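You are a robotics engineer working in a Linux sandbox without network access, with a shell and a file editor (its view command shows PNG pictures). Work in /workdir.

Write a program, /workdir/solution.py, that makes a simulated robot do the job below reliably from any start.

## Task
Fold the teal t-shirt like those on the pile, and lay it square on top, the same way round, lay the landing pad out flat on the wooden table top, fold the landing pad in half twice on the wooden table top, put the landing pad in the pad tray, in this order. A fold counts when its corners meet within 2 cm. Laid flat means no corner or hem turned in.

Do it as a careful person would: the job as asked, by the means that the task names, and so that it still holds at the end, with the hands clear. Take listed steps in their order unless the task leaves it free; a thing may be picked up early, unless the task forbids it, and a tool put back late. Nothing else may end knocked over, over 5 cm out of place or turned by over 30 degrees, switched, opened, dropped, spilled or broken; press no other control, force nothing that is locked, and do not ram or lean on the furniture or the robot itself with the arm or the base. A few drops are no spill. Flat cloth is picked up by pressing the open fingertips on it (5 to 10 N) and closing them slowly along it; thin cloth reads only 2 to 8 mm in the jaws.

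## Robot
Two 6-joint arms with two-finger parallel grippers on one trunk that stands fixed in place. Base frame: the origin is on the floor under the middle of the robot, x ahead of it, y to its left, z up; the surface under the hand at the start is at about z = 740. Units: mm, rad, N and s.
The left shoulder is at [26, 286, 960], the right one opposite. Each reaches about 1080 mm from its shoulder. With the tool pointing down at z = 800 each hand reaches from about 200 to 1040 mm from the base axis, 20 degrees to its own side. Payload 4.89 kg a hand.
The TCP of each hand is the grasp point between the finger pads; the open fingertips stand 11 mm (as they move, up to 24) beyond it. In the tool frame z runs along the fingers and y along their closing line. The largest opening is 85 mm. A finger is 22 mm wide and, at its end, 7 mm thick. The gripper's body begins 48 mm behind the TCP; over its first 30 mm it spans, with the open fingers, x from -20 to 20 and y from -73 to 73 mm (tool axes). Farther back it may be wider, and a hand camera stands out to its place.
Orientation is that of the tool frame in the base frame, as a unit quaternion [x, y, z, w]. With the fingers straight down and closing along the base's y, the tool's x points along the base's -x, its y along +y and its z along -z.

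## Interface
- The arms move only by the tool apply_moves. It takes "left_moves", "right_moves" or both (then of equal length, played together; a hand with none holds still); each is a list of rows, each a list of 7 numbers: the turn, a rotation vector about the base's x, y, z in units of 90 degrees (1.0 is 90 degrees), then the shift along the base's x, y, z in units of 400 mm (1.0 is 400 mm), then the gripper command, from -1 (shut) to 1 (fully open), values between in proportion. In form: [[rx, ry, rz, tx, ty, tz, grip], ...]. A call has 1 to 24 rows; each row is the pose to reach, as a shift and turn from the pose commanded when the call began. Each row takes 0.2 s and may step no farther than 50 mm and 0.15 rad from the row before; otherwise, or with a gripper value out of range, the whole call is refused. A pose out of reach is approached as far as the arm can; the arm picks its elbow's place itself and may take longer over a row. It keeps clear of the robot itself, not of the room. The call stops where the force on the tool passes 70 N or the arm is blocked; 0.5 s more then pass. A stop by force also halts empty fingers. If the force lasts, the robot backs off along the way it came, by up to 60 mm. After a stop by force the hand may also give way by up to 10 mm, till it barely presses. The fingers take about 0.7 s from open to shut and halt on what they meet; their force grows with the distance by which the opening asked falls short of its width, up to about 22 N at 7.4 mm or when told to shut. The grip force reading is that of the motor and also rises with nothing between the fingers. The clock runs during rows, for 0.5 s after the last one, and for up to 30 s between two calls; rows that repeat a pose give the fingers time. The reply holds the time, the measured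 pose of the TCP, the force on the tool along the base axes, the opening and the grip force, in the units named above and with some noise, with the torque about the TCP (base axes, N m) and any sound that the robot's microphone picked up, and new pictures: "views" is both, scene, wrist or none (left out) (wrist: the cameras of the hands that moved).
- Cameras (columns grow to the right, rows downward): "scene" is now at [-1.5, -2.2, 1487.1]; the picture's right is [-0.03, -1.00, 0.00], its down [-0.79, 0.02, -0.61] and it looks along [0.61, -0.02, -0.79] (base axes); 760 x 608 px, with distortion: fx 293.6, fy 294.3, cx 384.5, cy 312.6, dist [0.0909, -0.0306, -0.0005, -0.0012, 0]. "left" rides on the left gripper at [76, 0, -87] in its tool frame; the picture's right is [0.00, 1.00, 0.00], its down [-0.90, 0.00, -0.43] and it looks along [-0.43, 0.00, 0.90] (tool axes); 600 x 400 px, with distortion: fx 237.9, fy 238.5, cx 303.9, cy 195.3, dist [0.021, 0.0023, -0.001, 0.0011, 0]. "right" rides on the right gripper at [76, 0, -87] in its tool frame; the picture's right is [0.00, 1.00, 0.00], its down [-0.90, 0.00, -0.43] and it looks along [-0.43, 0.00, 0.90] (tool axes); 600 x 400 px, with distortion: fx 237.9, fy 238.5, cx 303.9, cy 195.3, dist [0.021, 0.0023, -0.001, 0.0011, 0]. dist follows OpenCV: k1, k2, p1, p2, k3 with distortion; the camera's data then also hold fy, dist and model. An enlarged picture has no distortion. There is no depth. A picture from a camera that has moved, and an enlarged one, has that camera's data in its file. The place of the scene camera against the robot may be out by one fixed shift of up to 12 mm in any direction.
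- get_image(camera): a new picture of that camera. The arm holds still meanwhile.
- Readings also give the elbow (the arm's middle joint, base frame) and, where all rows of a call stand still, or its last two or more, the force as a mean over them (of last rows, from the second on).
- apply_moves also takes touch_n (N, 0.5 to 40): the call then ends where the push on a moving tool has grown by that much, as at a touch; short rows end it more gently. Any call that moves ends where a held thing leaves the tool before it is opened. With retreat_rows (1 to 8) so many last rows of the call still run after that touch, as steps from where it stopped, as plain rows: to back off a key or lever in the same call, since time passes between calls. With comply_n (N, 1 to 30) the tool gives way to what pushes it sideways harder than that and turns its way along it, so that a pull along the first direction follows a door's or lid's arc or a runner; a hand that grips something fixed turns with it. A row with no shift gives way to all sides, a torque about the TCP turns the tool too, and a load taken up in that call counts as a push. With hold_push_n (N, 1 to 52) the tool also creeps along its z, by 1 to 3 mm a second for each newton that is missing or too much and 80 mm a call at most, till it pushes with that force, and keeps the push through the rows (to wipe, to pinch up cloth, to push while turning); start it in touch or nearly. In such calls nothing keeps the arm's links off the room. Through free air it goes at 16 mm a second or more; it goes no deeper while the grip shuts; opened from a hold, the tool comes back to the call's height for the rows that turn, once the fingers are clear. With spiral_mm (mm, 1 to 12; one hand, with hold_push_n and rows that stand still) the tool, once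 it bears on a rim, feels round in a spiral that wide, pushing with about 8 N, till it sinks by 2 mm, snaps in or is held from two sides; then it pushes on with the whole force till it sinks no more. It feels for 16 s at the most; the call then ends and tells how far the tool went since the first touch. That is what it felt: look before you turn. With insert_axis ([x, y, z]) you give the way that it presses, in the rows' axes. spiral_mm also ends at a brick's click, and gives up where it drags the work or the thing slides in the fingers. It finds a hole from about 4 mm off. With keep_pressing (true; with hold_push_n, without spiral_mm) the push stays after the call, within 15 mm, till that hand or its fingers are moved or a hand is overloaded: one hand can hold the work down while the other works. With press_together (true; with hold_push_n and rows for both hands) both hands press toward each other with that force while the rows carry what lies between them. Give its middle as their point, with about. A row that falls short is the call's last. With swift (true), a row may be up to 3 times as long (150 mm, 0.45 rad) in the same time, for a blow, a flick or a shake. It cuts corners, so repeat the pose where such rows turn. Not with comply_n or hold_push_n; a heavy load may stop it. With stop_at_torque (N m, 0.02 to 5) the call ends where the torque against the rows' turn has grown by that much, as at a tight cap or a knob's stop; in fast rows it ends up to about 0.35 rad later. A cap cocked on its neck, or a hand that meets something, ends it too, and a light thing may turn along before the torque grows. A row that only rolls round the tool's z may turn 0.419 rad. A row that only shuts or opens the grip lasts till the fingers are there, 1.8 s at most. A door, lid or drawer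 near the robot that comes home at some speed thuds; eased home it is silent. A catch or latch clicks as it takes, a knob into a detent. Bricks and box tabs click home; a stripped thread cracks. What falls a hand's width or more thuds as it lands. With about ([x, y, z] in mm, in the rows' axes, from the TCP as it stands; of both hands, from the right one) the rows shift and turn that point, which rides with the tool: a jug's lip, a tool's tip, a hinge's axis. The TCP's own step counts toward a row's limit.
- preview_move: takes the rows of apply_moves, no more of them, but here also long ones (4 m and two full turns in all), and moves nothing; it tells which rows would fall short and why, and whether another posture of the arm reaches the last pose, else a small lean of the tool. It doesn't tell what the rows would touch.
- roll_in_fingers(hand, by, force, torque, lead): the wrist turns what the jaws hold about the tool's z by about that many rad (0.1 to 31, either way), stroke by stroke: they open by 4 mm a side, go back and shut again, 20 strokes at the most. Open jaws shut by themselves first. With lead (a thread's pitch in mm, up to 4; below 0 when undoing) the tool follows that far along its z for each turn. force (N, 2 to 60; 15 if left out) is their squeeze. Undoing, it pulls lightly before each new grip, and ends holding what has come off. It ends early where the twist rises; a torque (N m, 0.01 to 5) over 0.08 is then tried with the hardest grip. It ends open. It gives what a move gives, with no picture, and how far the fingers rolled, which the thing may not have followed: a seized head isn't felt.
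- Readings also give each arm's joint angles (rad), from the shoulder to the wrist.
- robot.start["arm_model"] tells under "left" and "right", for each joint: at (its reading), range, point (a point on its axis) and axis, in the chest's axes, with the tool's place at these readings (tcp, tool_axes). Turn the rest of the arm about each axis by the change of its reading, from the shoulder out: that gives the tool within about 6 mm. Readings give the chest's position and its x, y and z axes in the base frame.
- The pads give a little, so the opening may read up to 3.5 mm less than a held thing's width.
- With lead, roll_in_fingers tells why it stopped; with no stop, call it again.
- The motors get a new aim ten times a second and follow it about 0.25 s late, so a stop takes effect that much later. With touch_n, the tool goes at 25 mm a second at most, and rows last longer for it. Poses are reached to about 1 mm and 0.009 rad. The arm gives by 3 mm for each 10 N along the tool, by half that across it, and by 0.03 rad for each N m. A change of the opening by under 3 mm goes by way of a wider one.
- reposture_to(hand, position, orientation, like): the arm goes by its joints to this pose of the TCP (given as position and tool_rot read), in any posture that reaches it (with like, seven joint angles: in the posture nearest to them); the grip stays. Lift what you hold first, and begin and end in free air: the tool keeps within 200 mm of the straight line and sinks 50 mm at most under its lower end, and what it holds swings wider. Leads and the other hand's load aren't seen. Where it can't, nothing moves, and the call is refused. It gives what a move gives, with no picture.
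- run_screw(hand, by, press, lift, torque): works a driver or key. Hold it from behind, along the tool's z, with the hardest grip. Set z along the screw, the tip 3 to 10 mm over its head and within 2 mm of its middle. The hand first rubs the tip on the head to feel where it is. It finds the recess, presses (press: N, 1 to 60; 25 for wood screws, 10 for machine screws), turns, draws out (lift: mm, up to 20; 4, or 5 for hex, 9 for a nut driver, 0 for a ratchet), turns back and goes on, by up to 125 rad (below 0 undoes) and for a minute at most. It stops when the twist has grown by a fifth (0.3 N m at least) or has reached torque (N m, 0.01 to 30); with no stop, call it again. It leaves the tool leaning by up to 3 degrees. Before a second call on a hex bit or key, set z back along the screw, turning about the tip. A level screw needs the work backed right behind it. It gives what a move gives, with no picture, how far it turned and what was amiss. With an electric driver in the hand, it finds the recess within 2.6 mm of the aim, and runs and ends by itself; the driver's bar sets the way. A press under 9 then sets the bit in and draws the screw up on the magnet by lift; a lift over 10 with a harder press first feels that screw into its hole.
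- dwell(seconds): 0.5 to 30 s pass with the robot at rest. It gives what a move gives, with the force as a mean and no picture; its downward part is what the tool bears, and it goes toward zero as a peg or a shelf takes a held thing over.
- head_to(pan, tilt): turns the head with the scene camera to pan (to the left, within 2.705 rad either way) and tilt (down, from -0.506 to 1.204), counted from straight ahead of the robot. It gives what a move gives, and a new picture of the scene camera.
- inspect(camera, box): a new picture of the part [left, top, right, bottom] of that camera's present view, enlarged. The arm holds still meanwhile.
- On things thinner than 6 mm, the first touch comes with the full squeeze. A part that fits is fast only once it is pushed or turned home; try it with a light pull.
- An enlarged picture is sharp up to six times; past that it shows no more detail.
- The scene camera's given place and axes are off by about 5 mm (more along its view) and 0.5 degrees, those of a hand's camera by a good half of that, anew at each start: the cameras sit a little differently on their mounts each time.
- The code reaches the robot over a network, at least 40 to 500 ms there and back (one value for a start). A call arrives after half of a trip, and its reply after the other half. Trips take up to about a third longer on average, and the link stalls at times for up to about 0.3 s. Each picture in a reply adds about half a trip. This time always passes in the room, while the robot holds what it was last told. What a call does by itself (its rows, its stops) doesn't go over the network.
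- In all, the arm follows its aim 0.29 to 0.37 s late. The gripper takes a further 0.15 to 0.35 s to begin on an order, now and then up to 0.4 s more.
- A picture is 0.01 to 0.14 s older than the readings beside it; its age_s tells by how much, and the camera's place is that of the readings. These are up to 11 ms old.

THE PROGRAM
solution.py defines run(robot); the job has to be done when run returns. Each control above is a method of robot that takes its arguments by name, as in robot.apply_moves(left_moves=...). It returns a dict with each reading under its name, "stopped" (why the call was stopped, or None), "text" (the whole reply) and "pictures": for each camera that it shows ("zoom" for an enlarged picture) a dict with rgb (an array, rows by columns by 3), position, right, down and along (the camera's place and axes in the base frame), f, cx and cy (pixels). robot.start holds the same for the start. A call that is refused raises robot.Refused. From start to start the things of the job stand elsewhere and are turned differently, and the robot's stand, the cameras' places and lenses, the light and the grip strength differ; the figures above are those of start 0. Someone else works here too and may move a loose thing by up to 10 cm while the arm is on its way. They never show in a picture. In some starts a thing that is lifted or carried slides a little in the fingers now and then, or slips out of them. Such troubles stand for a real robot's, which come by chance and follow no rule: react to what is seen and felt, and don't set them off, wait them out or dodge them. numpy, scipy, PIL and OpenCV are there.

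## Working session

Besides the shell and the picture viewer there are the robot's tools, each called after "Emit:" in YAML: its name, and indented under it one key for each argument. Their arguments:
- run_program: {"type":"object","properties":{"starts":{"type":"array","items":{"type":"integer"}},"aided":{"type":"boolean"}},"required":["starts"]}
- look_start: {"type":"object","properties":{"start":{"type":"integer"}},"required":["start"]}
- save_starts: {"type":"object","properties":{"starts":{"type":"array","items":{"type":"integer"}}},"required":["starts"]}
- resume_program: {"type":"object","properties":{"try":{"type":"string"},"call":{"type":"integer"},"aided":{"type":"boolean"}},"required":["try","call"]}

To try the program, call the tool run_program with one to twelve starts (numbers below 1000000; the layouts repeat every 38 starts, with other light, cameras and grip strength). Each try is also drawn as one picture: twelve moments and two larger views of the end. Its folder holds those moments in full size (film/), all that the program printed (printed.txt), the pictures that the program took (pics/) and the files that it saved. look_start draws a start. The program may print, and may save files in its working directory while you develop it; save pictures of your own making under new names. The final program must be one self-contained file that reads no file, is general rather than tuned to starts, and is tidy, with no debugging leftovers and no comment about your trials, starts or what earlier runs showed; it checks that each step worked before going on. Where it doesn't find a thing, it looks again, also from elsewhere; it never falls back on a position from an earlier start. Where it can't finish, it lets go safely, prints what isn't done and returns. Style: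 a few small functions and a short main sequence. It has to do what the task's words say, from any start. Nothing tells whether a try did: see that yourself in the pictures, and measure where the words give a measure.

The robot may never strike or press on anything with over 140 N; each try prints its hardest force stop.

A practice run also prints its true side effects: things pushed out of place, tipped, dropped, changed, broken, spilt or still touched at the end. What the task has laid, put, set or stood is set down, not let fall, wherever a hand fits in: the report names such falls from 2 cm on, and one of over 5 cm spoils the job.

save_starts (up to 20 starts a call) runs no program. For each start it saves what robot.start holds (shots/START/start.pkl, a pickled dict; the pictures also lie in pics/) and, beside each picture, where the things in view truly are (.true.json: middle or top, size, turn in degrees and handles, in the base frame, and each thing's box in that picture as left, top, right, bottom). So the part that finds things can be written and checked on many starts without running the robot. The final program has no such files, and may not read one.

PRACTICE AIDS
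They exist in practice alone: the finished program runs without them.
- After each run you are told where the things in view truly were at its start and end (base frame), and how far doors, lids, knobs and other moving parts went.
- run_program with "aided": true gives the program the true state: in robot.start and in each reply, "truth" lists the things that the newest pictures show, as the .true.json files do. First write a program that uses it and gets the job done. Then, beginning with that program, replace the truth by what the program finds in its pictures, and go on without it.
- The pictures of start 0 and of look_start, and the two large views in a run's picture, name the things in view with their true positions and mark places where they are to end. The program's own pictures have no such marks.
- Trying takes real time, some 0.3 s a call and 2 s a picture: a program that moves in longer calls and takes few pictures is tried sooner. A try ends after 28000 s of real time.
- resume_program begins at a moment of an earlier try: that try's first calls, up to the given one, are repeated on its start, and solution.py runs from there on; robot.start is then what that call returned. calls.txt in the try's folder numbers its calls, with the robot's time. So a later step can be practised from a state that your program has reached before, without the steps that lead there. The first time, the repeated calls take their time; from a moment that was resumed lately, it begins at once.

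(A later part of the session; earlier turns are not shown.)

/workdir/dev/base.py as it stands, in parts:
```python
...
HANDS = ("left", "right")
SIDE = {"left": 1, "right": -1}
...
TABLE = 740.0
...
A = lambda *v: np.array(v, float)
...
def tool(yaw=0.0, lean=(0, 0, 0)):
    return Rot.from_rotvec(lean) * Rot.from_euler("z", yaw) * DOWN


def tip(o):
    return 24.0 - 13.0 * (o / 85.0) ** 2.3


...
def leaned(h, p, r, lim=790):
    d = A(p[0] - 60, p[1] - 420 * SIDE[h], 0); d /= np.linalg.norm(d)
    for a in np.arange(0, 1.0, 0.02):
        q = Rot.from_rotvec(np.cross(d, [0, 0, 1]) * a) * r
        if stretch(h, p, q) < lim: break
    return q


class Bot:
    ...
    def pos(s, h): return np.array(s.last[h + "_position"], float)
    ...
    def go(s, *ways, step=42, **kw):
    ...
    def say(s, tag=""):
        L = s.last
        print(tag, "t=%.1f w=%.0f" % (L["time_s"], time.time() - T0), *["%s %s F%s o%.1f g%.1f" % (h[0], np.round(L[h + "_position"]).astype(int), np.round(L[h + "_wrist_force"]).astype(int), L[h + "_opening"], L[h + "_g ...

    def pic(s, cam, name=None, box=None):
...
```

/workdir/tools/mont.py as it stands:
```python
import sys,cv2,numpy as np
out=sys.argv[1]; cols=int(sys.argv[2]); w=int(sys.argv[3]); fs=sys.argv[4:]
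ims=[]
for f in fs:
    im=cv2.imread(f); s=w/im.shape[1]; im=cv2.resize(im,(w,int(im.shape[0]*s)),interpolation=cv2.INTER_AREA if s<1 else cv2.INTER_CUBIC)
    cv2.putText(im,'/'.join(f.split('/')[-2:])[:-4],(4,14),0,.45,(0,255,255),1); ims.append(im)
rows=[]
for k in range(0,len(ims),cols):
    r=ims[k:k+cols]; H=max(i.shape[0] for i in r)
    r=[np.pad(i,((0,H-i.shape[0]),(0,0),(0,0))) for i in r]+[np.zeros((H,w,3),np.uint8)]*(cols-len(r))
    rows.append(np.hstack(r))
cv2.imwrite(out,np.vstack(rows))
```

Emit:
run_program:
  starts: [6,14,12,5]
  aided: true

```text
start 6: the program ran to its end; ended at 30 s after 14 calls; force stops 0; side effects: none; picture: runs/004_start6/film.png
truly, at the start (base frame, mm): teal t-shirt middle [556.0, -100.0, 742.0], its own corners (two of the hem, then the upper outer ends) [[325.0, 67.0, 742.0], [325.0, -267.0, 742.0], [671.0, -352.0, 743.0], [671.0, 152.0, 743.0]], the middle of its top edge [759.0, -100.0, 742.0], 100% lying open; landing pad middle [477.0, 309.0, 741.0], its own corners [[291.0, 514.0, 741.0], [277.0, 132.0, 741.0], [653.0, 111.0, 745.0], [668.0, 492.0, 747.0]], 100% lying open; wooden table top top [655.0, -100.0, 740.0], turned -90.0 degrees; pad tray top [810.0, 490.0, 744.0], turned 25.0 degrees; pad tray middle [810.0, 490.0, 757.0], turned 25.0 degrees
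truly, at the end (base frame, mm): teal t-shirt middle [616.0, -94.0, 747.0], its own corners (two of the hem, then the upper outer ends) [[754.0, 30.0, 748.0], [763.0, -229.0, 748.0], [485.0, -304.0, 756.0], [517.0, 68.0, 741.0]], the middle of its top edge [417.0, -78.0, 743.0], 80% lying open; landing pad middle [477.0, 309.0, 741.0], its own corners [[291.0, 514.0, 741.0], [277.0, 132.0, 741.0], [653.0, 110.0, 741.0], [668.0, 492.0, 747.0]], 100% lying open; wooden table top top [655.0, -100.0, 740.0], turned -90.0 degrees; pad tray top [810.0, 490.0, 744.0], turned 25.0 degrees; folded teal t-shirt middle [495.0, -505.0, 771.0], turned -89.0 degrees; folded teal t-shirt middle [505.0, -501.0, 750.0], turned -91.0 degrees; pad tray middle [810.0, 490.0, 757.0], turned 25.0 degrees
     teal t-shirt [[[325, 67, 742], [325, -267, 742], [671, -352, 743], [671, 152, 743]], [759, -100, 742], 748, 1]
     landing pad [[[291, 514, 741], [277, 132, 741], [653, 111, 745], [668, 492, 747]], None, 749, 1]
pinched t=11.6 w=49 l [339  33 766] F[ 0 -4 10] o5.2 g5.1 r [ 340 -232  766] F[-1  2  6] o6.4 g3.9
up t=13.9 w=61 l [365  24 889] F[0 0 1] o3.4 g33.6 r [ 364 -224  889] F[0 1 0] o3.4 g34.3
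    01_lift teal t-shirt [[[350, 35, 860], [350, -230, 850], [647, -350, 743], [660, 145, 742]], [735, -102, 742], 878, 0.91]
up t=17.3 w=82 l [ 353   22 1248] F[ 0 -1  0] o3.4 g34.1 r [ 356 -220 1251] F[-1  1  0] o3.4 g33.6
    02_scene teal t-shirt [[[338, 34, 1219], [342, -226, 1213], [322, -238, 898], [330, 60, 898]], [350, -92, 829], 1240, 0.14]
    02_scene landing pad [[[291, 514, 741], [277, 132, 741], [653, 110, 741], [668, 492, 747]], None, 747, 1]
    03_scene teal t-shirt [[[510, 33, 1002], [511, -229, 988], [428, -281, 741], [486, 67, 741]], [363, -91, 745], 1019, 0.38]
down t=23.6 w=111 l [777  22 780] F[ 0 -1  0] o3.4 g33.7 r [ 778 -221  781] F[-1  1  0] o3.4 g34.0
    04_scene teal t-shirt [[[763, 33, 750], [764, -229, 747], [485, -304, 756], [517, 68, 741]], [417, -78, 743], 770, 0.8]
released t=26.4 w=121 l [776  21 891] F[0 0 0] o35.2 g0.0 r [ 776 -222  891] F[1 0 0] o35.4 g0.0
    05_flipped teal t-shirt [[[754, 30, 748], [763, -229, 748], [485, -304, 756], [517, 68, 741]], [417, -78, 743], 772, 0.8]
end t=29.5 w=124 l [ 599  421 1049] F[0 0 0] o35.2 g0.0 r [ 603 -561 1048] F[1 0 1] o35.4 g0.1

start 14: the program ran to its end; ended at 49 s after 19 calls; force stops 0; side effects: none; picture: runs/004_start14/film.png
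truly, at the start (base frame, mm): teal t-shirt middle [556.0, -100.0, 742.0], its own corners (two of the hem, then the upper outer ends) [[325.0, 67.0, 742.0], [325.0, -266.0, 742.0], [671.0, -352.0, 743.0], [671.0, 152.0, 743.0]], the middle of its top edge [759.0, -100.0, 742.0], 100% lying open; landing pad middle [453.0, 269.0, 755.0], its own corners [[346.0, 383.0, 754.0], [343.0, 173.0, 741.0], [559.0, 177.0, 741.0], [557.0, 368.0, 741.0]], 35% lying open; wooden table top top [655.0, -100.0, 740.0], turned -90.0 degrees; pad tray top [738.0, 490.0, 744.0], turned -5.0 degrees; pad tray middle [738.0, 490.0, 757.0], turned -5.0 degrees; folded teal t-shirt middle [495.0, -505.0, 771.0], turned -89.0 degrees
truly, at the end (base frame, mm): teal t-shirt middle [528.0, -101.0, 748.0], its own corners (two of the hem, then the upper outer ends) [[330.0, -30.0, 742.0], [325.0, -199.0, 742.0], [566.0, -330.0, 742.0], [660.0, -59.0, 741.0]], the middle of its top edge [721.0, -117.0, 742.0], 69% lying open; landing pad middle [453.0, 269.0, 755.0], its own corners [[346.0, 383.0, 754.0], [343.0, 173.0, 741.0], [559.0, 177.0, 741.0], [557.0, 368.0, 741.0]], 35% lying open; wooden table top top [655.0, -100.0, 740.0], turned -90.0 degrees; pad tray top [738.0, 490.0, 744.0], turned -5.0 degrees; folded teal t-shirt middle [495.0, -505.0, 771.0], turned -89.0 degrees; folded teal t-shirt middle [505.0, -501.0, 750.0], turned -91.0 degrees; pad tray middle [738.0, 490.0, 757.0], turned -5.0 degrees
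     teal t-shirt [[[325, 67, 742], [325, -266, 742], [671, -352, 743], [671, 152, 743]], [759, -100, 742], 748, 1]
     landing pad [[[346, 383, 754], [343, 173, 741], [559, 177, 741], [557, 368, 741]], None, 798, 0.35]
pinched t=12.7 w=57 l [741  -1 766] F[-2 -1  8] o4.5 g7.0 r [345   0 767] F[-1  2  7] o4.3 g8.0
up t=15.2 w=80 l [739 -74 926] F[-1  0  0] o3.6 g4.2 r [344 -76 926] F[0 0 0] o4.3 g7.8
    01_lift teal t-shirt [[[323, -76, 844], [322, -231, 743], [667, -320, 742], [673, -54, 758]], [756, -106, 816], 912, 0.57]
down t=18.3 w=106 l [741  -5 772] F[ 0 -1  0] o2.3 g45.5 r [345  -4 772] F[0 0 0] o4.3 g7.4
    02_down teal t-shirt [[[331, -26, 741], [321, -229, 743], [667, -321, 742], [664, -59, 741]], [755, -69, 742], 770, 0.76]
released t=21.2 w=118 l [741  -5 883] F[0 0 0] o25.5 g0.1 r [345  -4 882] F[0 0 0] o25.1 g0.0
    03_side teal t-shirt [[[331, -27, 742], [321, -229, 743], [667, -321, 742], [664, -59, 741]], [754, -69, 742], 768, 0.77]
end t=25.1 w=121 l [ 601  420 1050] F[ 0 -1  0] o25.3 g0.1 r [ 600 -561 1051] F[ 0 -1  0] o25.1 g0.0
pinched t=35.8 w=158 l [ 345 -200  766] F[-1  1  9] o2.1 g44.6 r [ 742 -199  765] F[1 1 6] o0.0 g36.6
up t=38.5 w=170 l [ 344 -124  926] F[0 1 0] o2.1 g45.1 r [ 740 -125  927] F[0 0 0] o0.0 g36.3
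    04_lift teal t-shirt [[[330, -30, 742], [322, -143, 903], [566, -330, 742], [661, -59, 741]], [721, -117, 742], 909, 0.67]
down t=41.4 w=184 l [ 345 -196  772] F[1 0 0] o2.1 g44.9 r [ 740 -195  773] F[0 0 0] o0.0 g36.2
    05_down teal t-shirt [[[330, -30, 742], [326, -203, 742], [566, -330, 742], [660, -59, 741]], [721, -117, 742], 783, 0.68]
released t=44.1 w=193 l [ 345 -195  883] F[-1 -1  0] o24.6 g0.1 r [ 740 -196  883] F[0 0 0] o24.7 g0.0
    06_side teal t-shirt [[[330, -30, 742], [325, -199, 742], [566, -330, 742], [660, -59, 741]], [721, -117, 742], 782, 0.69]
end t=48.3 w=196 l [ 601  420 1050] F[0 0 1] o24.6 g0.0 r [ 600 -559 1050] F[0 1 0] o24.7 g0.1

start 12: the program ran to its end; ended at 73 s after 26 calls; force stops 0; side effects: none; picture: runs/004_start12/film.png
truly, at the start (base frame, mm): teal t-shirt middle [656.0, -200.0, 742.0], its own corners (two of the hem, then the upper outer ends) [[425.0, -33.0, 742.0], [425.0, -367.0, 742.0], [771.0, -452.0, 743.0], [771.0, 52.0, 743.0]], the middle of its top edge [859.0, -200.0, 742.0], 100% lying open; landing pad middle [559.0, 209.0, 741.0], its own corners [[356.0, 395.0, 732.0], [376.0, 14.0, 741.0], [754.0, 30.0, 752.0], [732.0, 410.0, 741.0]], 100% lying open; wooden table top top [755.0, -200.0, 740.0], turned -90.0 degrees; pad tray top [894.0, 444.0, 744.0], turned -5.0 degrees
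truly, at the end (base frame, mm): teal t-shirt middle [660.0, -187.0, 742.0], its own corners (two of the hem, then the upper outer ends) [[424.0, -28.0, 742.0], [435.0, -360.0, 742.0], [778.0, -436.0, 742.0], [770.0, 56.0, 741.0]], the middle of its top edge [860.0, -182.0, 742.0], 100% lying open; landing pad middle [578.0, 211.0, 741.0], its own corners [[388.0, 409.0, 742.0], [387.0, 28.0, 741.0], [758.0, 23.0, 759.0], [761.0, 396.0, 741.0]], 100% lying open; wooden table top top [755.0, -200.0, 740.0], turned -90.0 degrees; pad tray top [905.0, 445.0, 744.0], turned -4.0 degrees; folded teal t-shirt middle [595.0, -605.0, 771.0], turned -89.0 degrees; folded teal t-shirt middle [605.0, -601.0, 750.0], turned -91.0 degrees; pad tray middle [905.0, 445.0, 757.0], turned -4.0 degrees
5, 0.99]
   ! stopped in row 4 (right hand): the held thing left the tool; the commanded pose is now the measured one
   stopped: stopped in row 4 (right hand): the held thing left the tool; the commanded pose is now the measured one short 46.59892702627388
dragged t=14.7 w=63 l [725 380 772] F[ 0  0 -1] o2.4 g26.6 r [749  74 772] F[0 1 0] o0.2 g21.6
released t=17.6 w=74 l [726 382 882] F[-1  1  1] o35.2 g0.1 r [748  75 878] F[0 0 0] o34.8 g0.1
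    02_flat teal t-shirt [[[423, -28, 742], [435, -360, 742], [778, -436, 742], [768, 68, 742]], [860, -182, 742], 747, 1]
    02_flat landing pad [[[393, 428, 741], [386, 46, 741], [758, 35, 745], [751, 405, 741]], None, 761, 1]
pinched t=38.3 w=109 l [408 402 766] F[ 0 -1  5] o0.0 g21.3 r [402  73 766] F[0 0 5] o0.0 g21.9
    03_left landing pad [[[386, 422, 741], [389, 45, 742], [757, 34, 745], [755, 408, 741]], None, 754, 1]
arc t=43.6 w=118 l [736 380 770] F[0 0 0] o0.0 g21.7 r [744  60 769] F[-2  0  3] o0.0 g21.4
    04_held teal t-shirt [[[423, -28, 742], [435, -360, 742], [778, -436, 742], [770, 67, 742]], [860, -182, 742], 747, 1]
    04_held landing pad [[[387, 422, 742], [385, 43, 741], [759, 34, 747], [759, 406, 741]], None, 750, 1]
    05_left teal t-shirt [[[423, -28, 742], [435, -360, 742], [778, -436, 742], [770, 68, 742]], [860, -182, 742], 747, 1]
    05_left landing pad [[[387, 422, 742], [385, 43, 741], [759, 34, 746], [759, 406, 741]], None, 750, 1]
released t=47.3 w=135 l [736 380 881] F[0 1 0] o34.8 g0.1 r [742  60 879] F[0 0 0] o34.7 g0.1
    06_fold1 teal t-shirt [[[424, -28, 742], [435, -360, 742], [778, -436, 742], [770, 56, 741]], [860, -182, 742], 756, 1]
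    06_fold1 landing pad [[[394, 420, 742], [385, 41, 741], [757, 23, 760], [761, 397, 741]], None, 760, 1]
pinched t=64.3 w=162 l [481  46 765] F[0 2 8] o0.0 g11.5 r [ 601 -560 1048] F[1 0 0] o34.7 g0.0
    07_left landing pad [[[388, 409, 742], [387, 28, 741], [758, 23, 759], [761, 396, 741]], None, 759, 1]
   ! stopped in row 3 (left hand): the held thing left the tool; the commanded pose is now the measured one
   stopped: stopped in row 3 (left hand): the held thing left the tool; the commanded pose is now the measured one short 335.9109108082082
arc t=66.0 w=167 l [481  58 784] F[0 0 0] o0.0 g11.1 r [ 602 -560 1046] F[ 0  0 -1] o34.7 g0.0
released t=69.7 w=171 l [481  58 893] F[1 0 0] o34.7 g0.1 r [ 600 -560 1047] F[0 0 0] o34.7 g0.2
end t=72.6 w=173 l [ 600  422 1052] F[0 1 0] o34.7 g0.1 r [ 600 -560 1050] F[-1  0 -1] o34.7 g0.1

start 5: the program ran to its end; ended at 20 s after 14 calls; force stops 0; side effects: pad tray was pushed out of place; picture: runs/004_start5/film.png
truly, at the start (base frame, mm): teal t-shirt middle [556.0, -250.0, 742.0], its own corners (two of the hem, then the upper outer ends) [[325.0, -83.0, 742.0], [325.0, -416.0, 742.0], [671.0, -502.0, 743.0], [671.0, 2.0, 743.0]], the middle of its top edge [759.0, -250.0, 742.0], 100% lying open; landing pad middle [453.0, 119.0, 755.0], its own corners [[346.0, 233.0, 754.0], [343.0, 23.0, 741.0], [559.0, 27.0, 741.0], [557.0, 218.0, 741.0]], 35% lying open; wooden table top top [655.0, -250.0, 740.0], turned -90.0 degrees; pad tray top [736.0, 277.0, 744.0], turned 84.0 degrees; pad tray middle [736.0, 277.0, 757.0], turned 84.0 degrees; folded teal t-shirt middle [495.0, -655.0, 771.0], turned -89.0 degrees; folded teal t-shirt middle [505.0, -651.0, 750.0], turned -91.0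 degrees
truly, at the end (base frame, mm): teal t-shirt middle [556.0, -250.0, 742.0], its own corners (two of the hem, then the upper outer ends) [[325.0, -83.0, 742.0], [325.0, -416.0, 742.0], [671.0, -502.0, 743.0], [671.0, 2.0, 743.0]], the middle of its top edge [759.0, -250.0, 742.0], 100% lying open; landing pad middle [514.0, 217.0, 742.0], its own corners [[339.0, 381.0, 751.0], [331.0, 27.0, 741.0], [661.0, 58.0, 741.0], [695.0, 406.0, 741.0]], 85% lying open; wooden table top top [655.0, -250.0, 740.0], turned -90.0 degrees; pad tray top [816.0, 302.0, 744.0], turned 70.0 degrees; folded teal t-shirt middle [495.0, -655.0, 771.0], turned -89.0 degrees; folded teal t-shirt middle [505.0, -651.0, 750.0], turned -91.0 degrees; pad tray middle [816.0, 302.0, 757.0], turned 70.0 degrees
     teal t-shirt [[[325, -83, 742], [325, -416, 742], [671, -502, 743], [671, 2, 743]], [759, -250, 742], 748, 1]
     landing pad [[[346, 233, 754], [343, 23, 741], [559, 27, 741], [557, 218, 741]], None, 798, 0.35]
pinched t=7.4 w=15 l [546 206 766] F[0 0 8] o1.6 g23.6 r [356  34 766] F[-1 -1  9] o1.5 g22.9
    02_left landing pad [[[346, 233, 754], [351, 28, 740], [559, 27, 741], [550, 211, 741]], None, 798, 0.35]
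pull t=10.3 w=27 l [661 364 785] F[-1 -1  0] o1.6 g23.6 r [361  64 788] F[ 0  1 -1] o1.5 g23.4
pull t=11.4 w=30 l [682 385 792] F[-1 -1  0] o1.6 g24.0 r [340  45 789] F[1 1 0] o1.5 g24.0
pull t=12.3 w=32 l [687 392 790] F[-2 -1  0] o1.6 g23.8 r [336  40 790] F[1 2 0] o1.5 g23.7
    04_pull landing pad [[[339, 379, 750], [335, 22, 754], [659, 53, 741], [686, 404, 746]], None, 778, 0.84]
released t=16.1 w=40 l [687 394 880] F[0 1 0] o34.8 g0.0 r [336  40 879] F[0 0 0] o34.8 g0.1
    05_diag landing pad [[[339, 381, 751], [331, 27, 741], [661, 58, 741], [695, 406, 741]], None, 760, 0.85]
end t=20.2 w=45 l [ 599  418 1048] F[1 0 0] o34.8 g0.0 r [ 602 -559 1051] F[0 0 1] o34.8 g0.2
```

```bash
cd /workdir; ls runs
```

```text
003_start0
004_start12
004_start14
004_start5
004_start6
```

```bash
cd /workdir; python3 tools/mont.py my/a.png 3 560 runs/004_start6/0[1235]*.png runs/004_start14/0[1236]*.png runs/004_start5/01*.png; python3 tools/mont.py my/b.png 3 560 runs/004_start5/0[2345]*.png runs/004_start12/0[12367]*.png; head -c 1200 runs/004_start12/printed.txt; cat runs/004_start12/calls.txt | head -14
```

```text
     teal t-shirt [[[425, -33, 742], [425, -367, 742], [771, -452, 743], [771, 52, 743]], [859, -200, 742], 748, 1]
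     landing pad [[[356, 395, 732], [376, 14, 741], [754, 30, 752], [732, 410, 741]], None, 752, 1]
pinched t=12.8 w=52 l [712 381 766] F[-2  0  6] o3.8 g3.4 r [736  74 766] F[ 1 -3  8] o0.2 g22.1
    01_left teal t-shirt [[[423, -28, 742], [435, -360, 743], [778, -436, 742], [771, 69, 742]], [860, -182, 742], 747, 1]
    01_left landing pad [[[362, 401, 736], [383, 19, 741], [756, 56, 755], [719, 404, 741]], None, 755, 0.99]
   ! stopped in row 4 (right hand): the held thing left the tool; the commanded pose is now the measured one
   stopped: stopped in row 4 (right hand): the held thing left the tool; the commanded pose is now the measured one short 46.59892702627388
dragged t=14.7 w=63 l [725 380 772] F[ 0  0 -1] o2.4 g26.6 r [749  74 772] F[0 1 0] o0.2 g21.6
released t=17.6 w=74 l [726 382 882] F[-1  1  1] o35.2 g0.1 r [748  75 878] F[0 0 0] o34.8 g0.1
    02_flat teal t-shirt [[[423, -28, 742], [435, -360, 742], [778, -436, 742], [768, 68, 742]], [860, -182, 742], 747, 1]
    02_flat landing pad [[[393, 428, 741], [386, 46, 741], [758, 35, 745], [751, 405, 741]]1 3.0 s apply_moves
2 12.8 s apply_moves
3 13.1 s get_image
4 14.7 s apply_moves
5 17.6 s apply_moves
6 22.0 s apply_moves
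7 22.2 s get_image
8 22.6 s inspect
9 27.7 s apply_moves
10 38.3 s apply_moves
11 38.6 s get_image
12 43.6 s apply_moves
13 43.9 s inspect
14 44.3 s get_image
```

View /workdir/my/a.png

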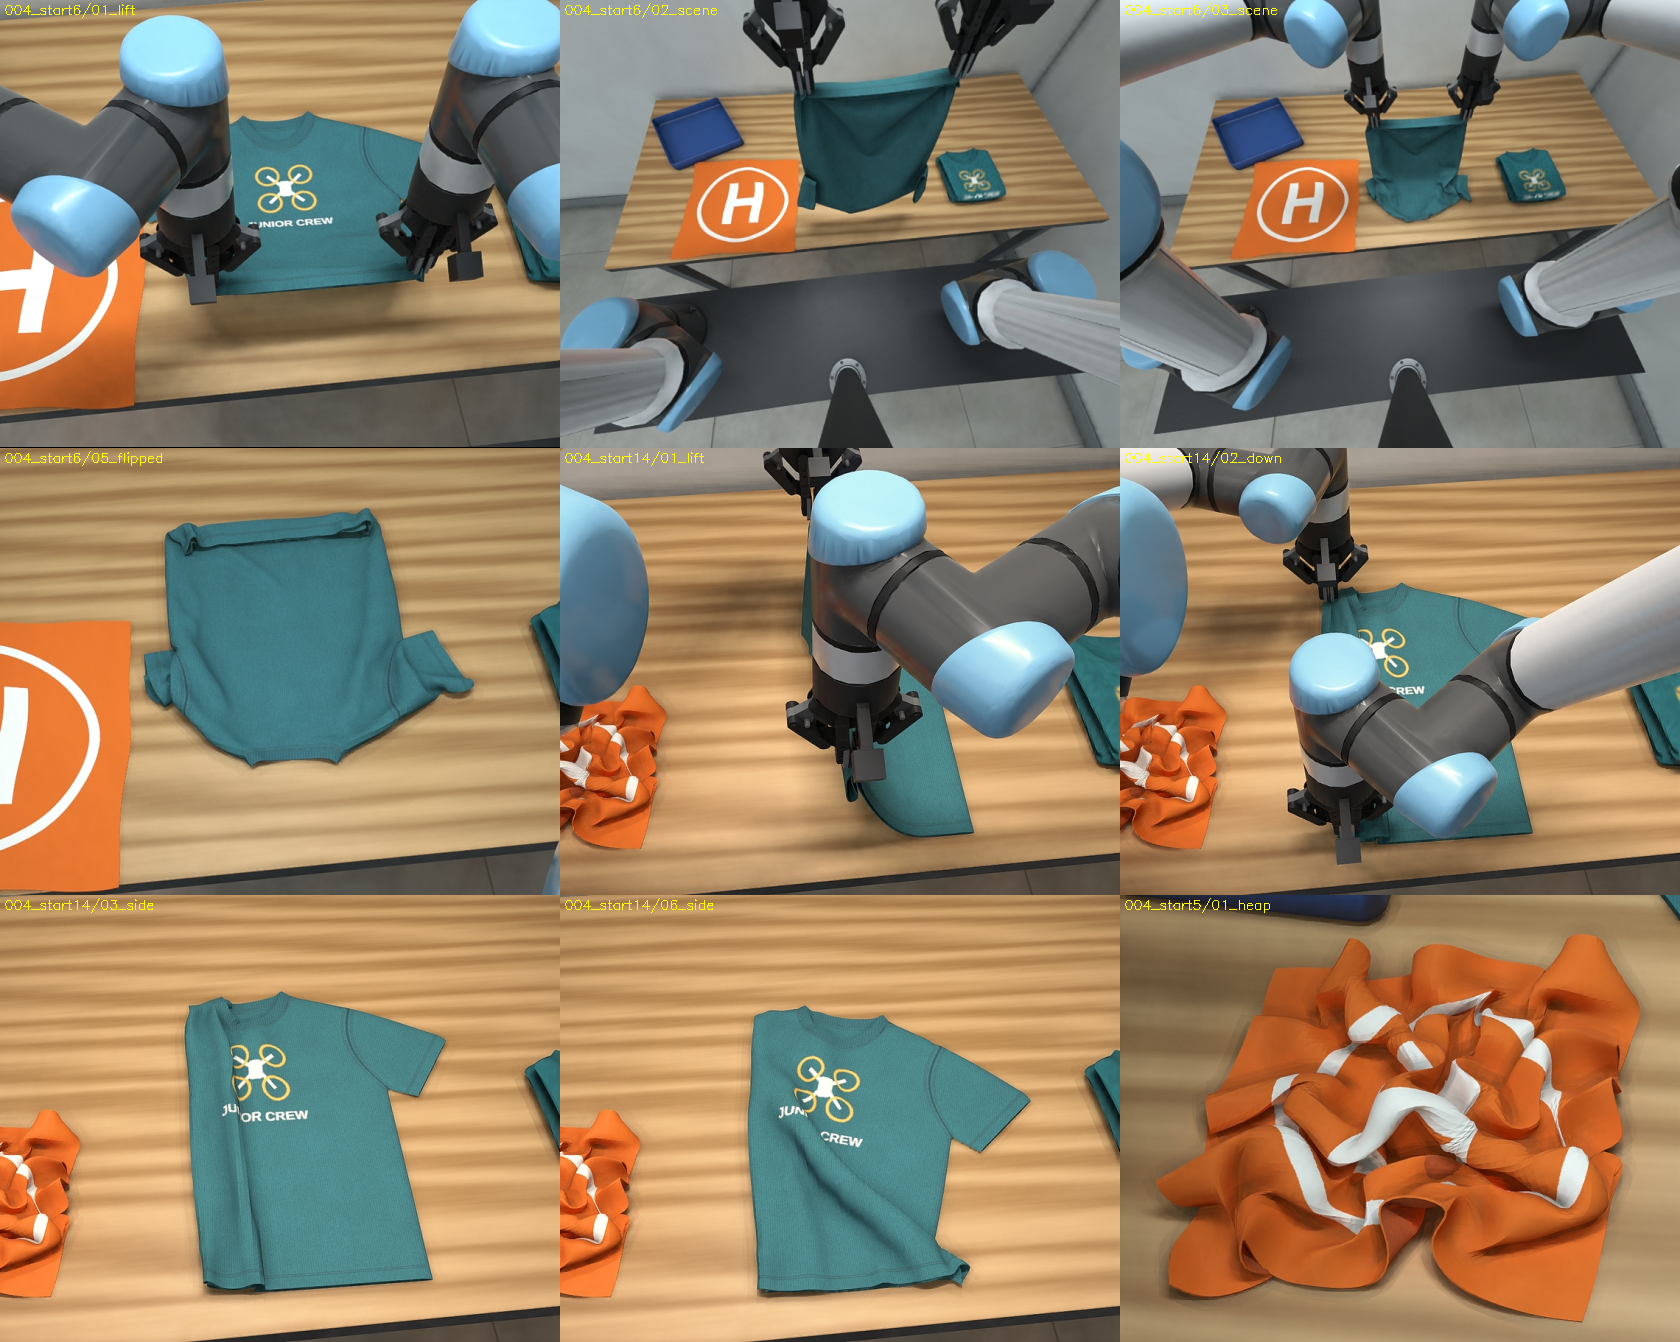

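View /workdir/my/b.png

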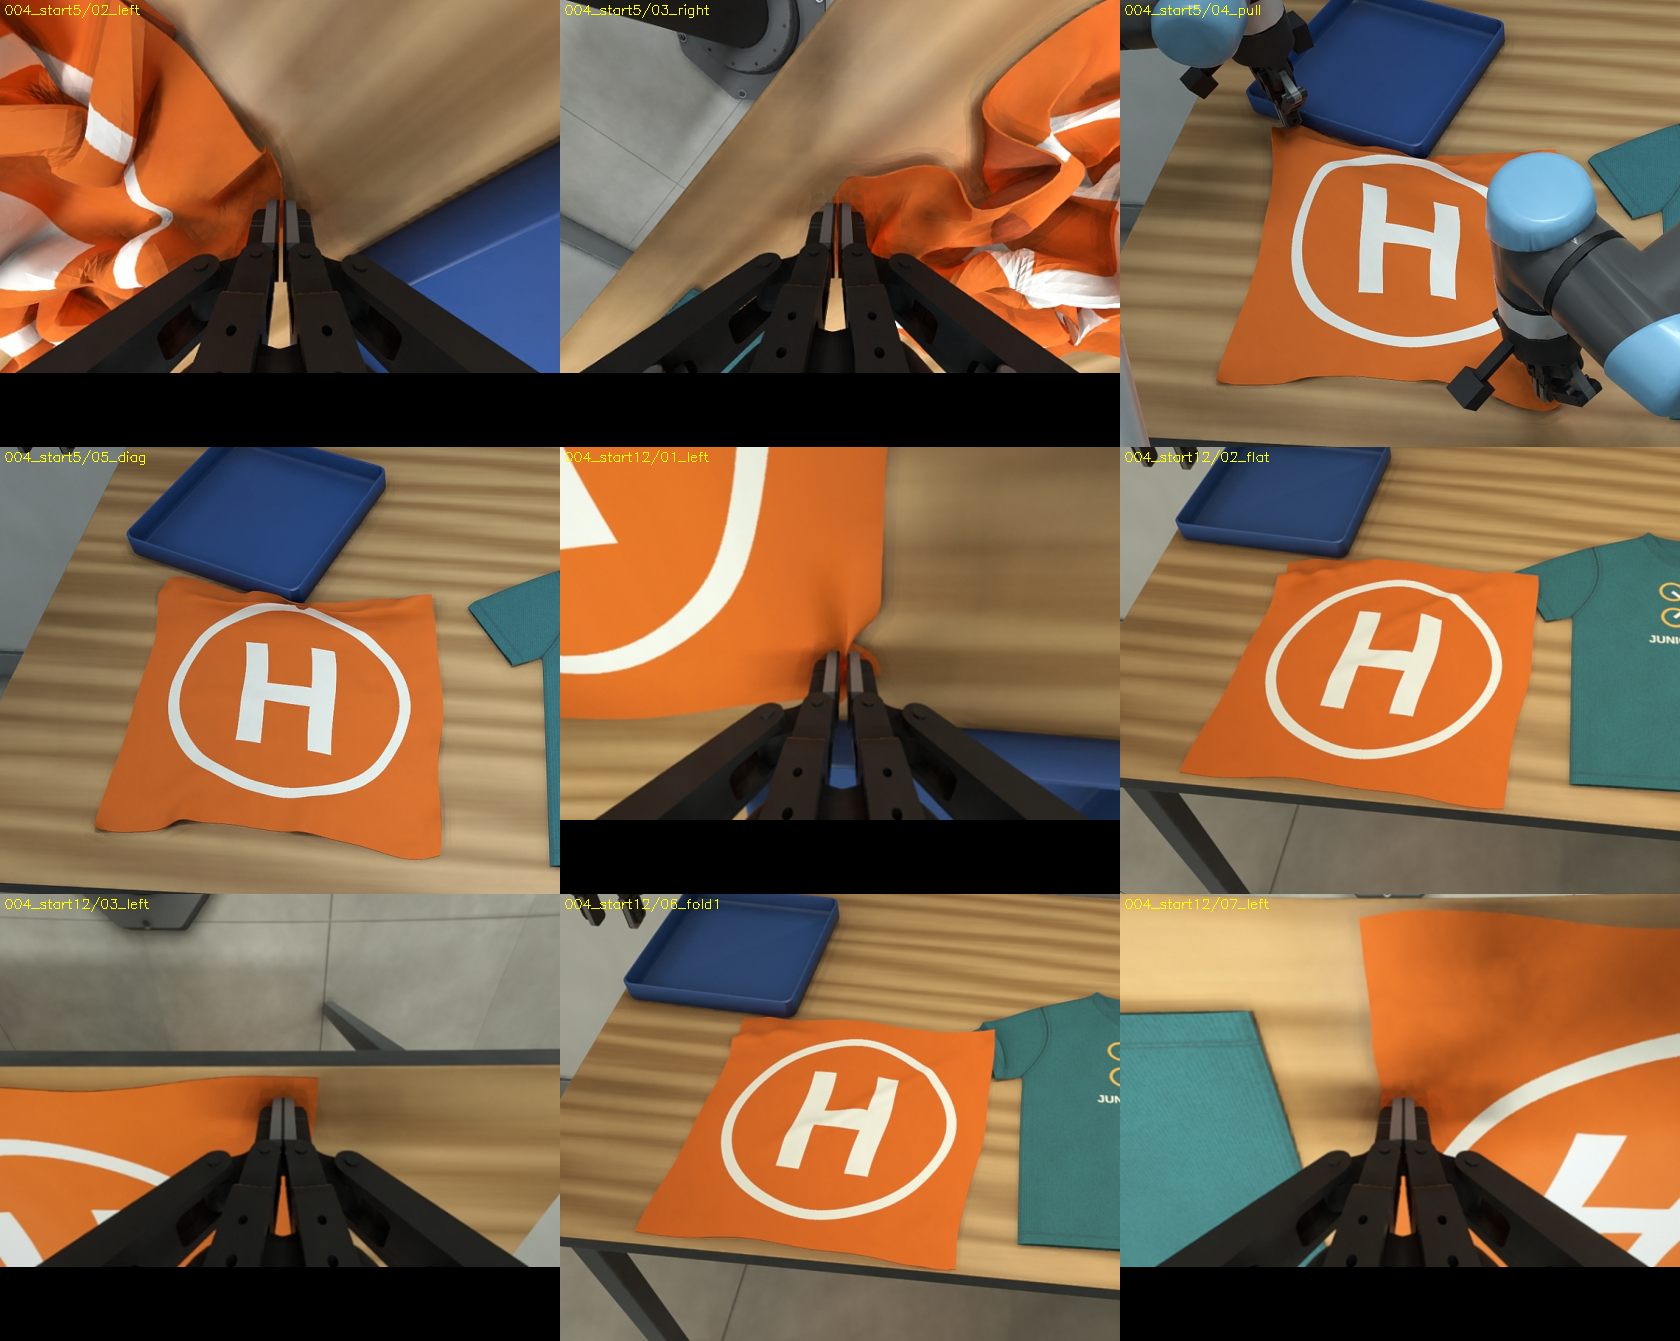

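```bash
cd /workdir; python3 - <<'E'
import pickle
m={}
for i in range(38):
    s=pickle.load(open(f'shots/{i}/start.pkl','rb'))
    m[i]=[round(v) for v in s['left_position']+s['right_position']]
open('dev/ident.py','w').write('STARTS = %r\n'%m+'''
import sys, os
def which(robot):
    v = np.array(robot.start["left_position"] + robot.start["right_position"])
    sys.stdout = open("log.txt", "w", buffering=1)
    return min(STARTS, key=lambda k: np.abs(v - STARTS[k]).sum())

''')
E
cat > dev/e3.py <<'E'
def pinch2(b, at, o, push, mode, top=2):
    def pose(h, up, g=o):
        p = A(*at[h][0][:2], TABLE + top + up)
        r = leaned(h, p + A(0, 0, 24), tool(at[h][1]))
        return p - r.apply([0, 0, tip(g)]), r, g
    b.go({h: pose(h, 45) for h in at}, {**{h: pose(h, 1) for h in at}, "step": 25})
    still = lambda g, n: {**{h: (None, None, g) for h in at}, "rows": n}
    if mode == "hold":
        b.go(still(o, 2), still(0, 6), still(0, 2), hold_push_n=push)
    elif mode == "two":
        b.go(still(o, 6), hold_push_n=push); b.say(" pressed")
        b.go(still(0, 20), still(0, 2), hold_push_n=push)
    elif mode == "own":
        d = -push * 0.3
        b.go({h: pose(h, d) for h in at}); b.say(" pressed")
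        z = {h: b.pos(h) for h in at}
        b.go(*[{h: (z[h] + A(0, 0, tip(g) - tip(o)), None, g) for h in at} for g in np.linspace(o, 0, int(o / 4) + 1)[1:]], still(0, 3))
    b.say(" pinched")


def run(robot):
    k = which(robot)
    print(os.getcwd(), os.cpu_count())
    b = Bot(robot)
    mode, push = {4: ("hold", 4), 6: ("hold", 7), 37: ("hold", 12), 24: ("two", 4), 16: ("two", 7), 12: ("two", 12), 10: ("own", 4), 17: ("own", 8), 0: ("own", 14)}[k]
    for o, inset, along in ((60, 60, 0.35), (45, 50, 0.5), (30, 50, 0.65), (60, 18, 0.25), (45, 12, 0.45), (30, 8, 0.6)):
        c = np.array(b.truth["landing pad"]["own_corners"])
        u = c[3] - c[2]; u[2] = 0; u /= np.linalg.norm(u); yaw = np.arctan2(u[1], u[0]) - np.pi / 2
        at = {"left": (c[0] + along * (c[3] - c[0]) - inset * u, yaw), "right": (c[1] + along * (c[2] - c[1]) + inset * u, yaw)}
        pinch2(b, at, o, push, mode)
        b.go({h: (b.pos(h) + A(0, -5 * SIDE[h], 40), None, 0) for h in HANDS}, step=20)
        print("RES", mode, push, "o", o, "inset", inset, b.last["left_opening"], b.last["right_opening"], b.last["left_grip_force"], b.last["right_grip_force"])
        b.pic("left")
        b.go({h: (A(*at[h][0][:2], 768), None, 0) for h in HANDS}, {**{h: (None, None, o) for h in HANDS}, "rows": 2}, {h: (A(*at[h][0][:2], 800), None, o) for h in HANDS}, step=25)
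        b.pic("scene")
    b.say("end")
E
cat dev/base.py dev/ident.py dev/e3.py > solution.py
```

```text
(no output)
```

Emit:
run_program:
  starts: [4,6,37,24,16,12,10,17,0]
  aided: true

```text
start 4: the program ran to its end; ended at 104 s after 36 calls; force stops 0; side effects: none; picture: runs/005_start4/film.png
truly, at the start (base frame, mm): teal t-shirt middle [606.0, -300.0, 742.0], its own corners (two of the hem, then the upper outer ends) [[375.0, -133.0, 742.0], [375.0, -466.0, 742.0], [721.0, -552.0, 743.0], [721.0, -47.0, 742.0]], the middle of its top edge [809.0, -300.0, 742.0], 100% lying open; landing pad middle [531.0, 105.0, 741.0], its own corners [[324.0, 289.0, 741.0], [350.0, -92.0, 741.0], [727.0, -72.0, 746.0], [702.0, 308.0, 741.0]], 100% lying open; wooden table top top [705.0, -300.0, 740.0], turned -90.0 degrees; pad tray top [895.0, 173.0, 744.0], turned -64.0 degrees; folded teal t-shirt middle [545.0, -704.0, 771.0], turned -89.0 degrees; folded teal t-shirt middle [555.0, -700.0, 750.0], turned -91.0 degrees
truly, at the end (base frame, mm): teal t-shirt middle [606.0, -300.0, 742.0], its own corners (two of the hem, then the upper outer ends) [[375.0, -133.0, 742.0], [375.0, -466.0, 742.0], [721.0, -552.0, 742.0], [721.0, -47.0, 742.0]], the middle of its top edge [809.0, -300.0, 742.0], 100% lying open; landing pad middle [520.0, 120.0, 742.0], its own corners [[323.0, 291.0, 741.0], [368.0, -88.0, 741.0], [717.0, -44.0, 748.0], [667.0, 333.0, 741.0]], 97% lying open; wooden table top top [705.0, -300.0, 740.0], turned -90.0 degrees; pad tray top [895.0, 173.0, 744.0], turned -64.0 degrees; pad tray middle [895.0, 173.0, 757.0], turned -64.0 degrees

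start 6: the program ran to its end; ended at 89 s after 36 calls; force stops 0; side effects: none; picture: runs/005_start6/film.png
truly, at the start (base frame, mm): teal t-shirt middle [556.0, -100.0, 742.0], its own corners (two of the hem, then the upper outer ends) [[325.0, 67.0, 742.0], [325.0, -267.0, 742.0], [671.0, -352.0, 743.0], [671.0, 152.0, 743.0]], the middle of its top edge [759.0, -100.0, 742.0], 100% lying open; landing pad middle [477.0, 309.0, 741.0], its own corners [[291.0, 514.0, 741.0], [277.0, 132.0, 741.0], [653.0, 111.0, 745.0], [668.0, 492.0, 747.0]], 100% lying open; wooden table top top [655.0, -100.0, 740.0], turned -90.0 degrees; pad tray top [810.0, 490.0, 744.0], turned 25.0 degrees; pad tray middle [810.0, 490.0, 757.0], turned 25.0 degrees
truly, at the end (base frame, mm): teal t-shirt middle [556.0, -100.0, 742.0], its own corners (two of the hem, then the upper outer ends) [[325.0, 67.0, 742.0], [325.0, -267.0, 742.0], [671.0, -352.0, 742.0], [671.0, 152.0, 743.0]], the middle of its top edge [759.0, -100.0, 742.0], 100% lying open; landing pad middle [472.0, 297.0, 741.0], its own corners [[309.0, 507.0, 741.0], [278.0, 127.0, 741.0], [612.0, 96.0, 741.0], [674.0, 470.0, 746.0]], 96% lying open; wooden table top top [655.0, -100.0, 740.0], turned -90.0 degrees; pad tray top [807.0, 488.0, 744.0], turned 26.0 degrees; pad tray middle [807.0, 488.0, 757.0], turned 26.0 degrees

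start 37: the program ran to its end; ended at 88 s after 36 calls; force stops 0; side effects: none; picture: runs/005_start37/film.png
truly, at the start (base frame, mm): teal t-shirt middle [656.0, -300.0, 742.0], its own corners (two of the hem, then the upper outer ends) [[425.0, -133.0, 742.0], [425.0, -466.0, 742.0], [771.0, -552.0, 743.0], [771.0, -48.0, 743.0]], the middle of its top edge [859.0, -300.0, 742.0], 100% lying open; landing pad middle [568.0, 107.0, 741.0], its own corners [[369.0, 299.0, 741.0], [380.0, -83.0, 741.0], [758.0, -78.0, 749.0], [747.0, 303.0, 741.0]], 100% lying open; wooden table top top [755.0, -300.0, 740.0], turned -90.0 degrees; pad tray top [934.0, 226.0, 744.0], turned -175.0 degrees; folded teal t-shirt middle [595.0, -705.0, 771.0], turned -89.0 degrees; folded teal t-shirt middle [605.0, -701.0, 750.0], turned -91.0 degrees
truly, at the end (base frame, mm): teal t-shirt middle [656.0, -300.0, 742.0], its own corners (two of the hem, then the upper outer ends) [[425.0, -133.0, 742.0], [425.0, -467.0, 742.0], [771.0, -552.0, 742.0], [771.0, -48.0, 743.0]], the middle of its top edge [859.0, -300.0, 742.0], 100% lying open; landing pad middle [562.0, 107.0, 742.0], its own corners [[388.0, 295.0, 741.0], [404.0, -87.0, 741.0], [725.0, -76.0, 750.0], [721.0, 302.0, 741.0]], 92% lying open; wooden table top top [755.0, -300.0, 740.0], turned -90.0 degrees; pad tray top [934.0, 226.0, 744.0], turned -175.0 degrees; pad tray middle [934.0, 226.0, 757.0], turned -175.0 degrees

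start 24: the program ran to its end; ended at 110 s after 42 calls; force stops 0; side effects: none; picture: runs/005_start24/film.png
truly, at the start (base frame, mm): teal t-shirt middle [556.0, -200.0, 742.0], its own corners (two of the hem, then the upper outer ends) [[325.0, -33.0, 742.0], [325.0, -366.0, 742.0], [671.0, -452.0, 743.0], [671.0, 52.0, 743.0]], the middle of its top edge [759.0, -200.0, 742.0], 100% lying open; landing pad middle [462.0, 224.0, 741.0], its own corners [[285.0, 436.0, 741.0], [257.0, 56.0, 730.0], [630.0, 20.0, 751.0], [661.0, 400.0, 741.0]], 100% lying open; wooden table top top [655.0, -200.0, 740.0], turned -90.0 degrees; pad tray top [886.0, 439.0, 744.0], turned -91.0 degrees
truly, at the end (base frame, mm): teal t-shirt middle [556.0, -200.0, 742.0], its own corners (two of the hem, then the upper outer ends) [[325.0, -33.0, 742.0], [325.0, -367.0, 742.0], [671.0, -452.0, 742.0], [671.0, 52.0, 743.0]], the middle of its top edge [759.0, -200.0, 742.0], 100% lying open; landing pad middle [458.0, 224.0, 742.0], its own corners [[294.0, 435.0, 741.0], [272.0, 53.0, 741.0], [611.0, 21.0, 741.0], [622.0, 399.0, 741.0]], 94% lying open; wooden table top top [655.0, -200.0, 740.0], turned -90.0 degrees; pad tray top [886.0, 439.0, 744.0], turned -91.0 degrees; pad tray middle [886.0, 439.0, 757.0], turned -91.0 degrees

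start 16: the program ran to its end; ended at 127 s after 42 calls; force stops 0; side effects: none; picture: runs/005_start16/film.png
truly, at the start (base frame, mm): teal t-shirt middle [606.0, -200.0, 742.0], its own corners (two of the hem, then the upper outer ends) [[375.0, -33.0, 742.0], [375.0, -366.0, 742.0], [721.0, -452.0, 743.0], [721.0, 52.0, 743.0]], the middle of its top edge [809.0, -200.0, 742.0], 100% lying open; landing pad middle [511.0, 218.0, 741.0], its own corners [[309.0, 405.0, 733.0], [327.0, 24.0, 741.0], [705.0, 38.0, 751.0], [685.0, 418.0, 741.0]], 100% lying open; wooden table top top [705.0, -200.0, 740.0], turned -90.0 degrees; pad tray top [870.0, 402.0, 744.0], turned 13.0 degrees; pad tray middle [870.0, 402.0, 757.0], turned 13.0 degrees
truly, at the end (base frame, mm): teal t-shirt middle [606.0, -200.0, 742.0], its own corners (two of the hem, then the upper outer ends) [[375.0, -33.0, 742.0], [375.0, -367.0, 742.0], [721.0, -452.0, 742.0], [721.0, 52.0, 743.0]], the middle of its top edge [809.0, -200.0, 742.0], 100% lying open; landing pad middle [503.0, 212.0, 742.0], its own corners [[306.0, 394.0, 735.0], [355.0, 14.0, 741.0], [687.0, 32.0, 750.0], [659.0, 413.0, 741.0]], 95% lying open; wooden table top top [705.0, -200.0, 740.0], turned -90.0 degrees; pad tray top [870.0, 402.0, 744.0], turned 13.0 degrees; pad tray middle [870.0, 402.0, 757.0], turned 13.0 degrees

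start 12: the program ran to its end; ended at 82 s after 42 calls; force stops 0; side effects: landing pad is still touched; picture: runs/005_start12/film.png
truly, at the start (base frame, mm): teal t-shirt middle [656.0, -200.0, 742.0], its own corners (two of the hem, then the upper outer ends) [[425.0, -33.0, 742.0], [425.0, -367.0, 742.0], [771.0, -452.0, 743.0], [771.0, 52.0, 743.0]], the middle of its top edge [859.0, -200.0, 742.0], 100% lying open; landing pad middle [559.0, 209.0, 741.0], its own corners [[356.0, 395.0, 732.0], [376.0, 14.0, 741.0], [754.0, 30.0, 752.0], [732.0, 410.0, 741.0]], 100% lying open; wooden table top top [755.0, -200.0, 740.0], turned -90.0 degrees; pad tray top [894.0, 444.0, 744.0], turned -5.0 degrees
truly, at the end (base frame, mm): teal t-shirt middle [656.0, -200.0, 742.0], its own corners (two of the hem, then the upper outer ends) [[425.0, -33.0, 742.0], [425.0, -367.0, 742.0], [771.0, -452.0, 742.0], [771.0, 52.0, 743.0]], the middle of its top edge [859.0, -200.0, 742.0], 100% lying open; landing pad middle [557.0, 178.0, 743.0], its own corners [[360.0, 364.0, 735.0], [381.0, -18.0, 741.0], [747.0, 0.0, 745.0], [727.0, 381.0, 741.0]], 100% lying open; wooden table top top [755.0, -200.0, 740.0], turned -90.0 degrees; pad tray top [894.0, 444.0, 744.0], turned -5.0 degrees; pad tray middle [894.0, 444.0, 757.0], turned -5.0 degrees

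start 10: the program ran to its end; ended at 114 s after 42 calls; force stops 0; side effects: none; picture: runs/005_start10/film.png
truly, at the start (base frame, mm): teal t-shirt middle [606.0, -100.0, 742.0], its own corners (two of the hem, then the upper outer ends) [[375.0, 67.0, 742.0], [375.0, -266.0, 742.0], [721.0, -352.0, 743.0], [721.0, 152.0, 743.0]], the middle of its top edge [809.0, -100.0, 742.0], 100% lying open; landing pad middle [505.0, 331.0, 741.0], its own corners [[309.0, 525.0, 733.0], [315.0, 143.0, 738.0], [692.0, 144.0, 749.0], [686.0, 526.0, 741.0]], 100% lying open; wooden table top top [705.0, -100.0, 740.0], turned -90.0 degrees; pad tray top [856.0, 327.0, 744.0], turned -1.0 degrees; pad tray middle [856.0, 327.0, 757.0], turned -1.0 degrees
truly, at the end (base frame, mm): teal t-shirt middle [606.0, -100.0, 742.0], its own corners (two of the hem, then the upper outer ends) [[375.0, 67.0, 742.0], [375.0, -267.0, 742.0], [721.0, -352.0, 743.0], [721.0, 152.0, 743.0]], the middle of its top edge [809.0, -100.0, 742.0], 100% lying open; landing pad middle [495.0, 338.0, 742.0], its own corners [[309.0, 526.0, 733.0], [322.0, 144.0, 741.0], [681.0, 162.0, 741.0], [639.0, 540.0, 741.0]], 95% lying open; wooden table top top [705.0, -100.0, 740.0], turned -90.0 degrees; pad tray top [856.0, 327.0, 744.0], turned -1.0 degrees; pad tray middle [856.0, 327.0, 757.0], turned -1.0 degrees

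start 17: the program ran to its end; ended at 98 s after 42 calls; force stops 0; side effects: none; picture: runs/005_start17/film.png
truly, at the start (base frame, mm): teal t-shirt middle [606.0, -250.0, 742.0], its own corners (two of the hem, then the upper outer ends) [[375.0, -83.0, 742.0], [375.0, -416.0, 742.0], [721.0, -502.0, 743.0], [721.0, 2.0, 743.0]], the middle of its top edge [809.0, -250.0, 742.0], 100% lying open; landing pad middle [519.0, 167.0, 741.0], its own corners [[302.0, 335.0, 730.0], [353.0, -43.0, 741.0], [728.0, 4.0, 745.0], [675.0, 382.0, 741.0]], 100% lying open; wooden table top top [705.0, -250.0, 740.0], turned -90.0 degrees; pad tray top [859.0, 388.0, 744.0], turned -175.0 degrees; pad tray middle [859.0, 388.0, 757.0], turned -175.0 degrees
truly, at the end (base frame, mm): teal t-shirt middle [606.0, -250.0, 742.0], its own corners (two of the hem, then the upper outer ends) [[375.0, -83.0, 742.0], [375.0, -417.0, 742.0], [721.0, -502.0, 742.0], [721.0, 2.0, 744.0]], the middle of its top edge [809.0, -250.0, 742.0], 100% lying open; landing pad middle [526.0, 156.0, 742.0], its own corners [[322.0, 326.0, 741.0], [374.0, -51.0, 741.0], [713.0, -5.0, 761.0], [681.0, 367.0, 741.0]], 97% lying open; wooden table top top [705.0, -250.0, 740.0], turned -90.0 degrees; pad tray top [859.0, 388.0, 744.0], turned -175.0 degrees; pad tray middle [859.0, 388.0, 757.0], turned -175.0 degrees

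start 0: the program ran to its end; ended at 94 s after 42 calls; force stops 1, the hardest at 70 N; side effects: none; picture: runs/005_start0/film.png
truly, at the start (base frame, mm): teal t-shirt middle [606.0, -300.0, 742.0], its own corners (two of the hem, then the upper outer ends) [[375.0, -133.0, 742.0], [375.0, -467.0, 742.0], [721.0, -552.0, 743.0], [721.0, -48.0, 743.0]], the middle of its top edge [809.0, -300.0, 742.0], 100% lying open; landing pad middle [520.0, 118.0, 741.0], its own corners [[302.0, 285.0, 731.0], [355.0, -93.0, 741.0], [729.0, -45.0, 744.0], [675.0, 334.0, 741.0]], 100% lying open; wooden table top top [705.0, -300.0, 740.0], turned -90.0 degrees; pad tray top [910.0, 336.0, 744.0], turned -171.0 degrees; folded teal t-shirt middle [545.0, -705.0, 771.0], turned -89.0 degrees; folded teal t-shirt middle [555.0, -701.0, 750.0], turned -91.0 degrees
truly, at the end (base frame, mm): teal t-shirt middle [606.0, -300.0, 742.0], its own corners (two of the hem, then the upper outer ends) [[375.0, -134.0, 742.0], [375.0, -467.0, 742.0], [721.0, -552.0, 742.0], [720.0, -48.0, 744.0]], the middle of its top edge [809.0, -300.0, 742.0], 100% lying open; landing pad middle [498.0, 86.0, 742.0], its own corners [[313.0, 224.0, 689.0], [400.0, -132.0, 741.0], [704.0, -53.0, 741.0], [615.0, 314.0, 741.0]], 90% lying open; wooden table top top [705.0, -300.0, 740.0], turned -90.0 degrees; pad tray top [910.0, 336.0, 744.0], turned -171.0 degrees; pad tray middle [910.0, 336.0, 757.0], turned -171.0 degrees
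```

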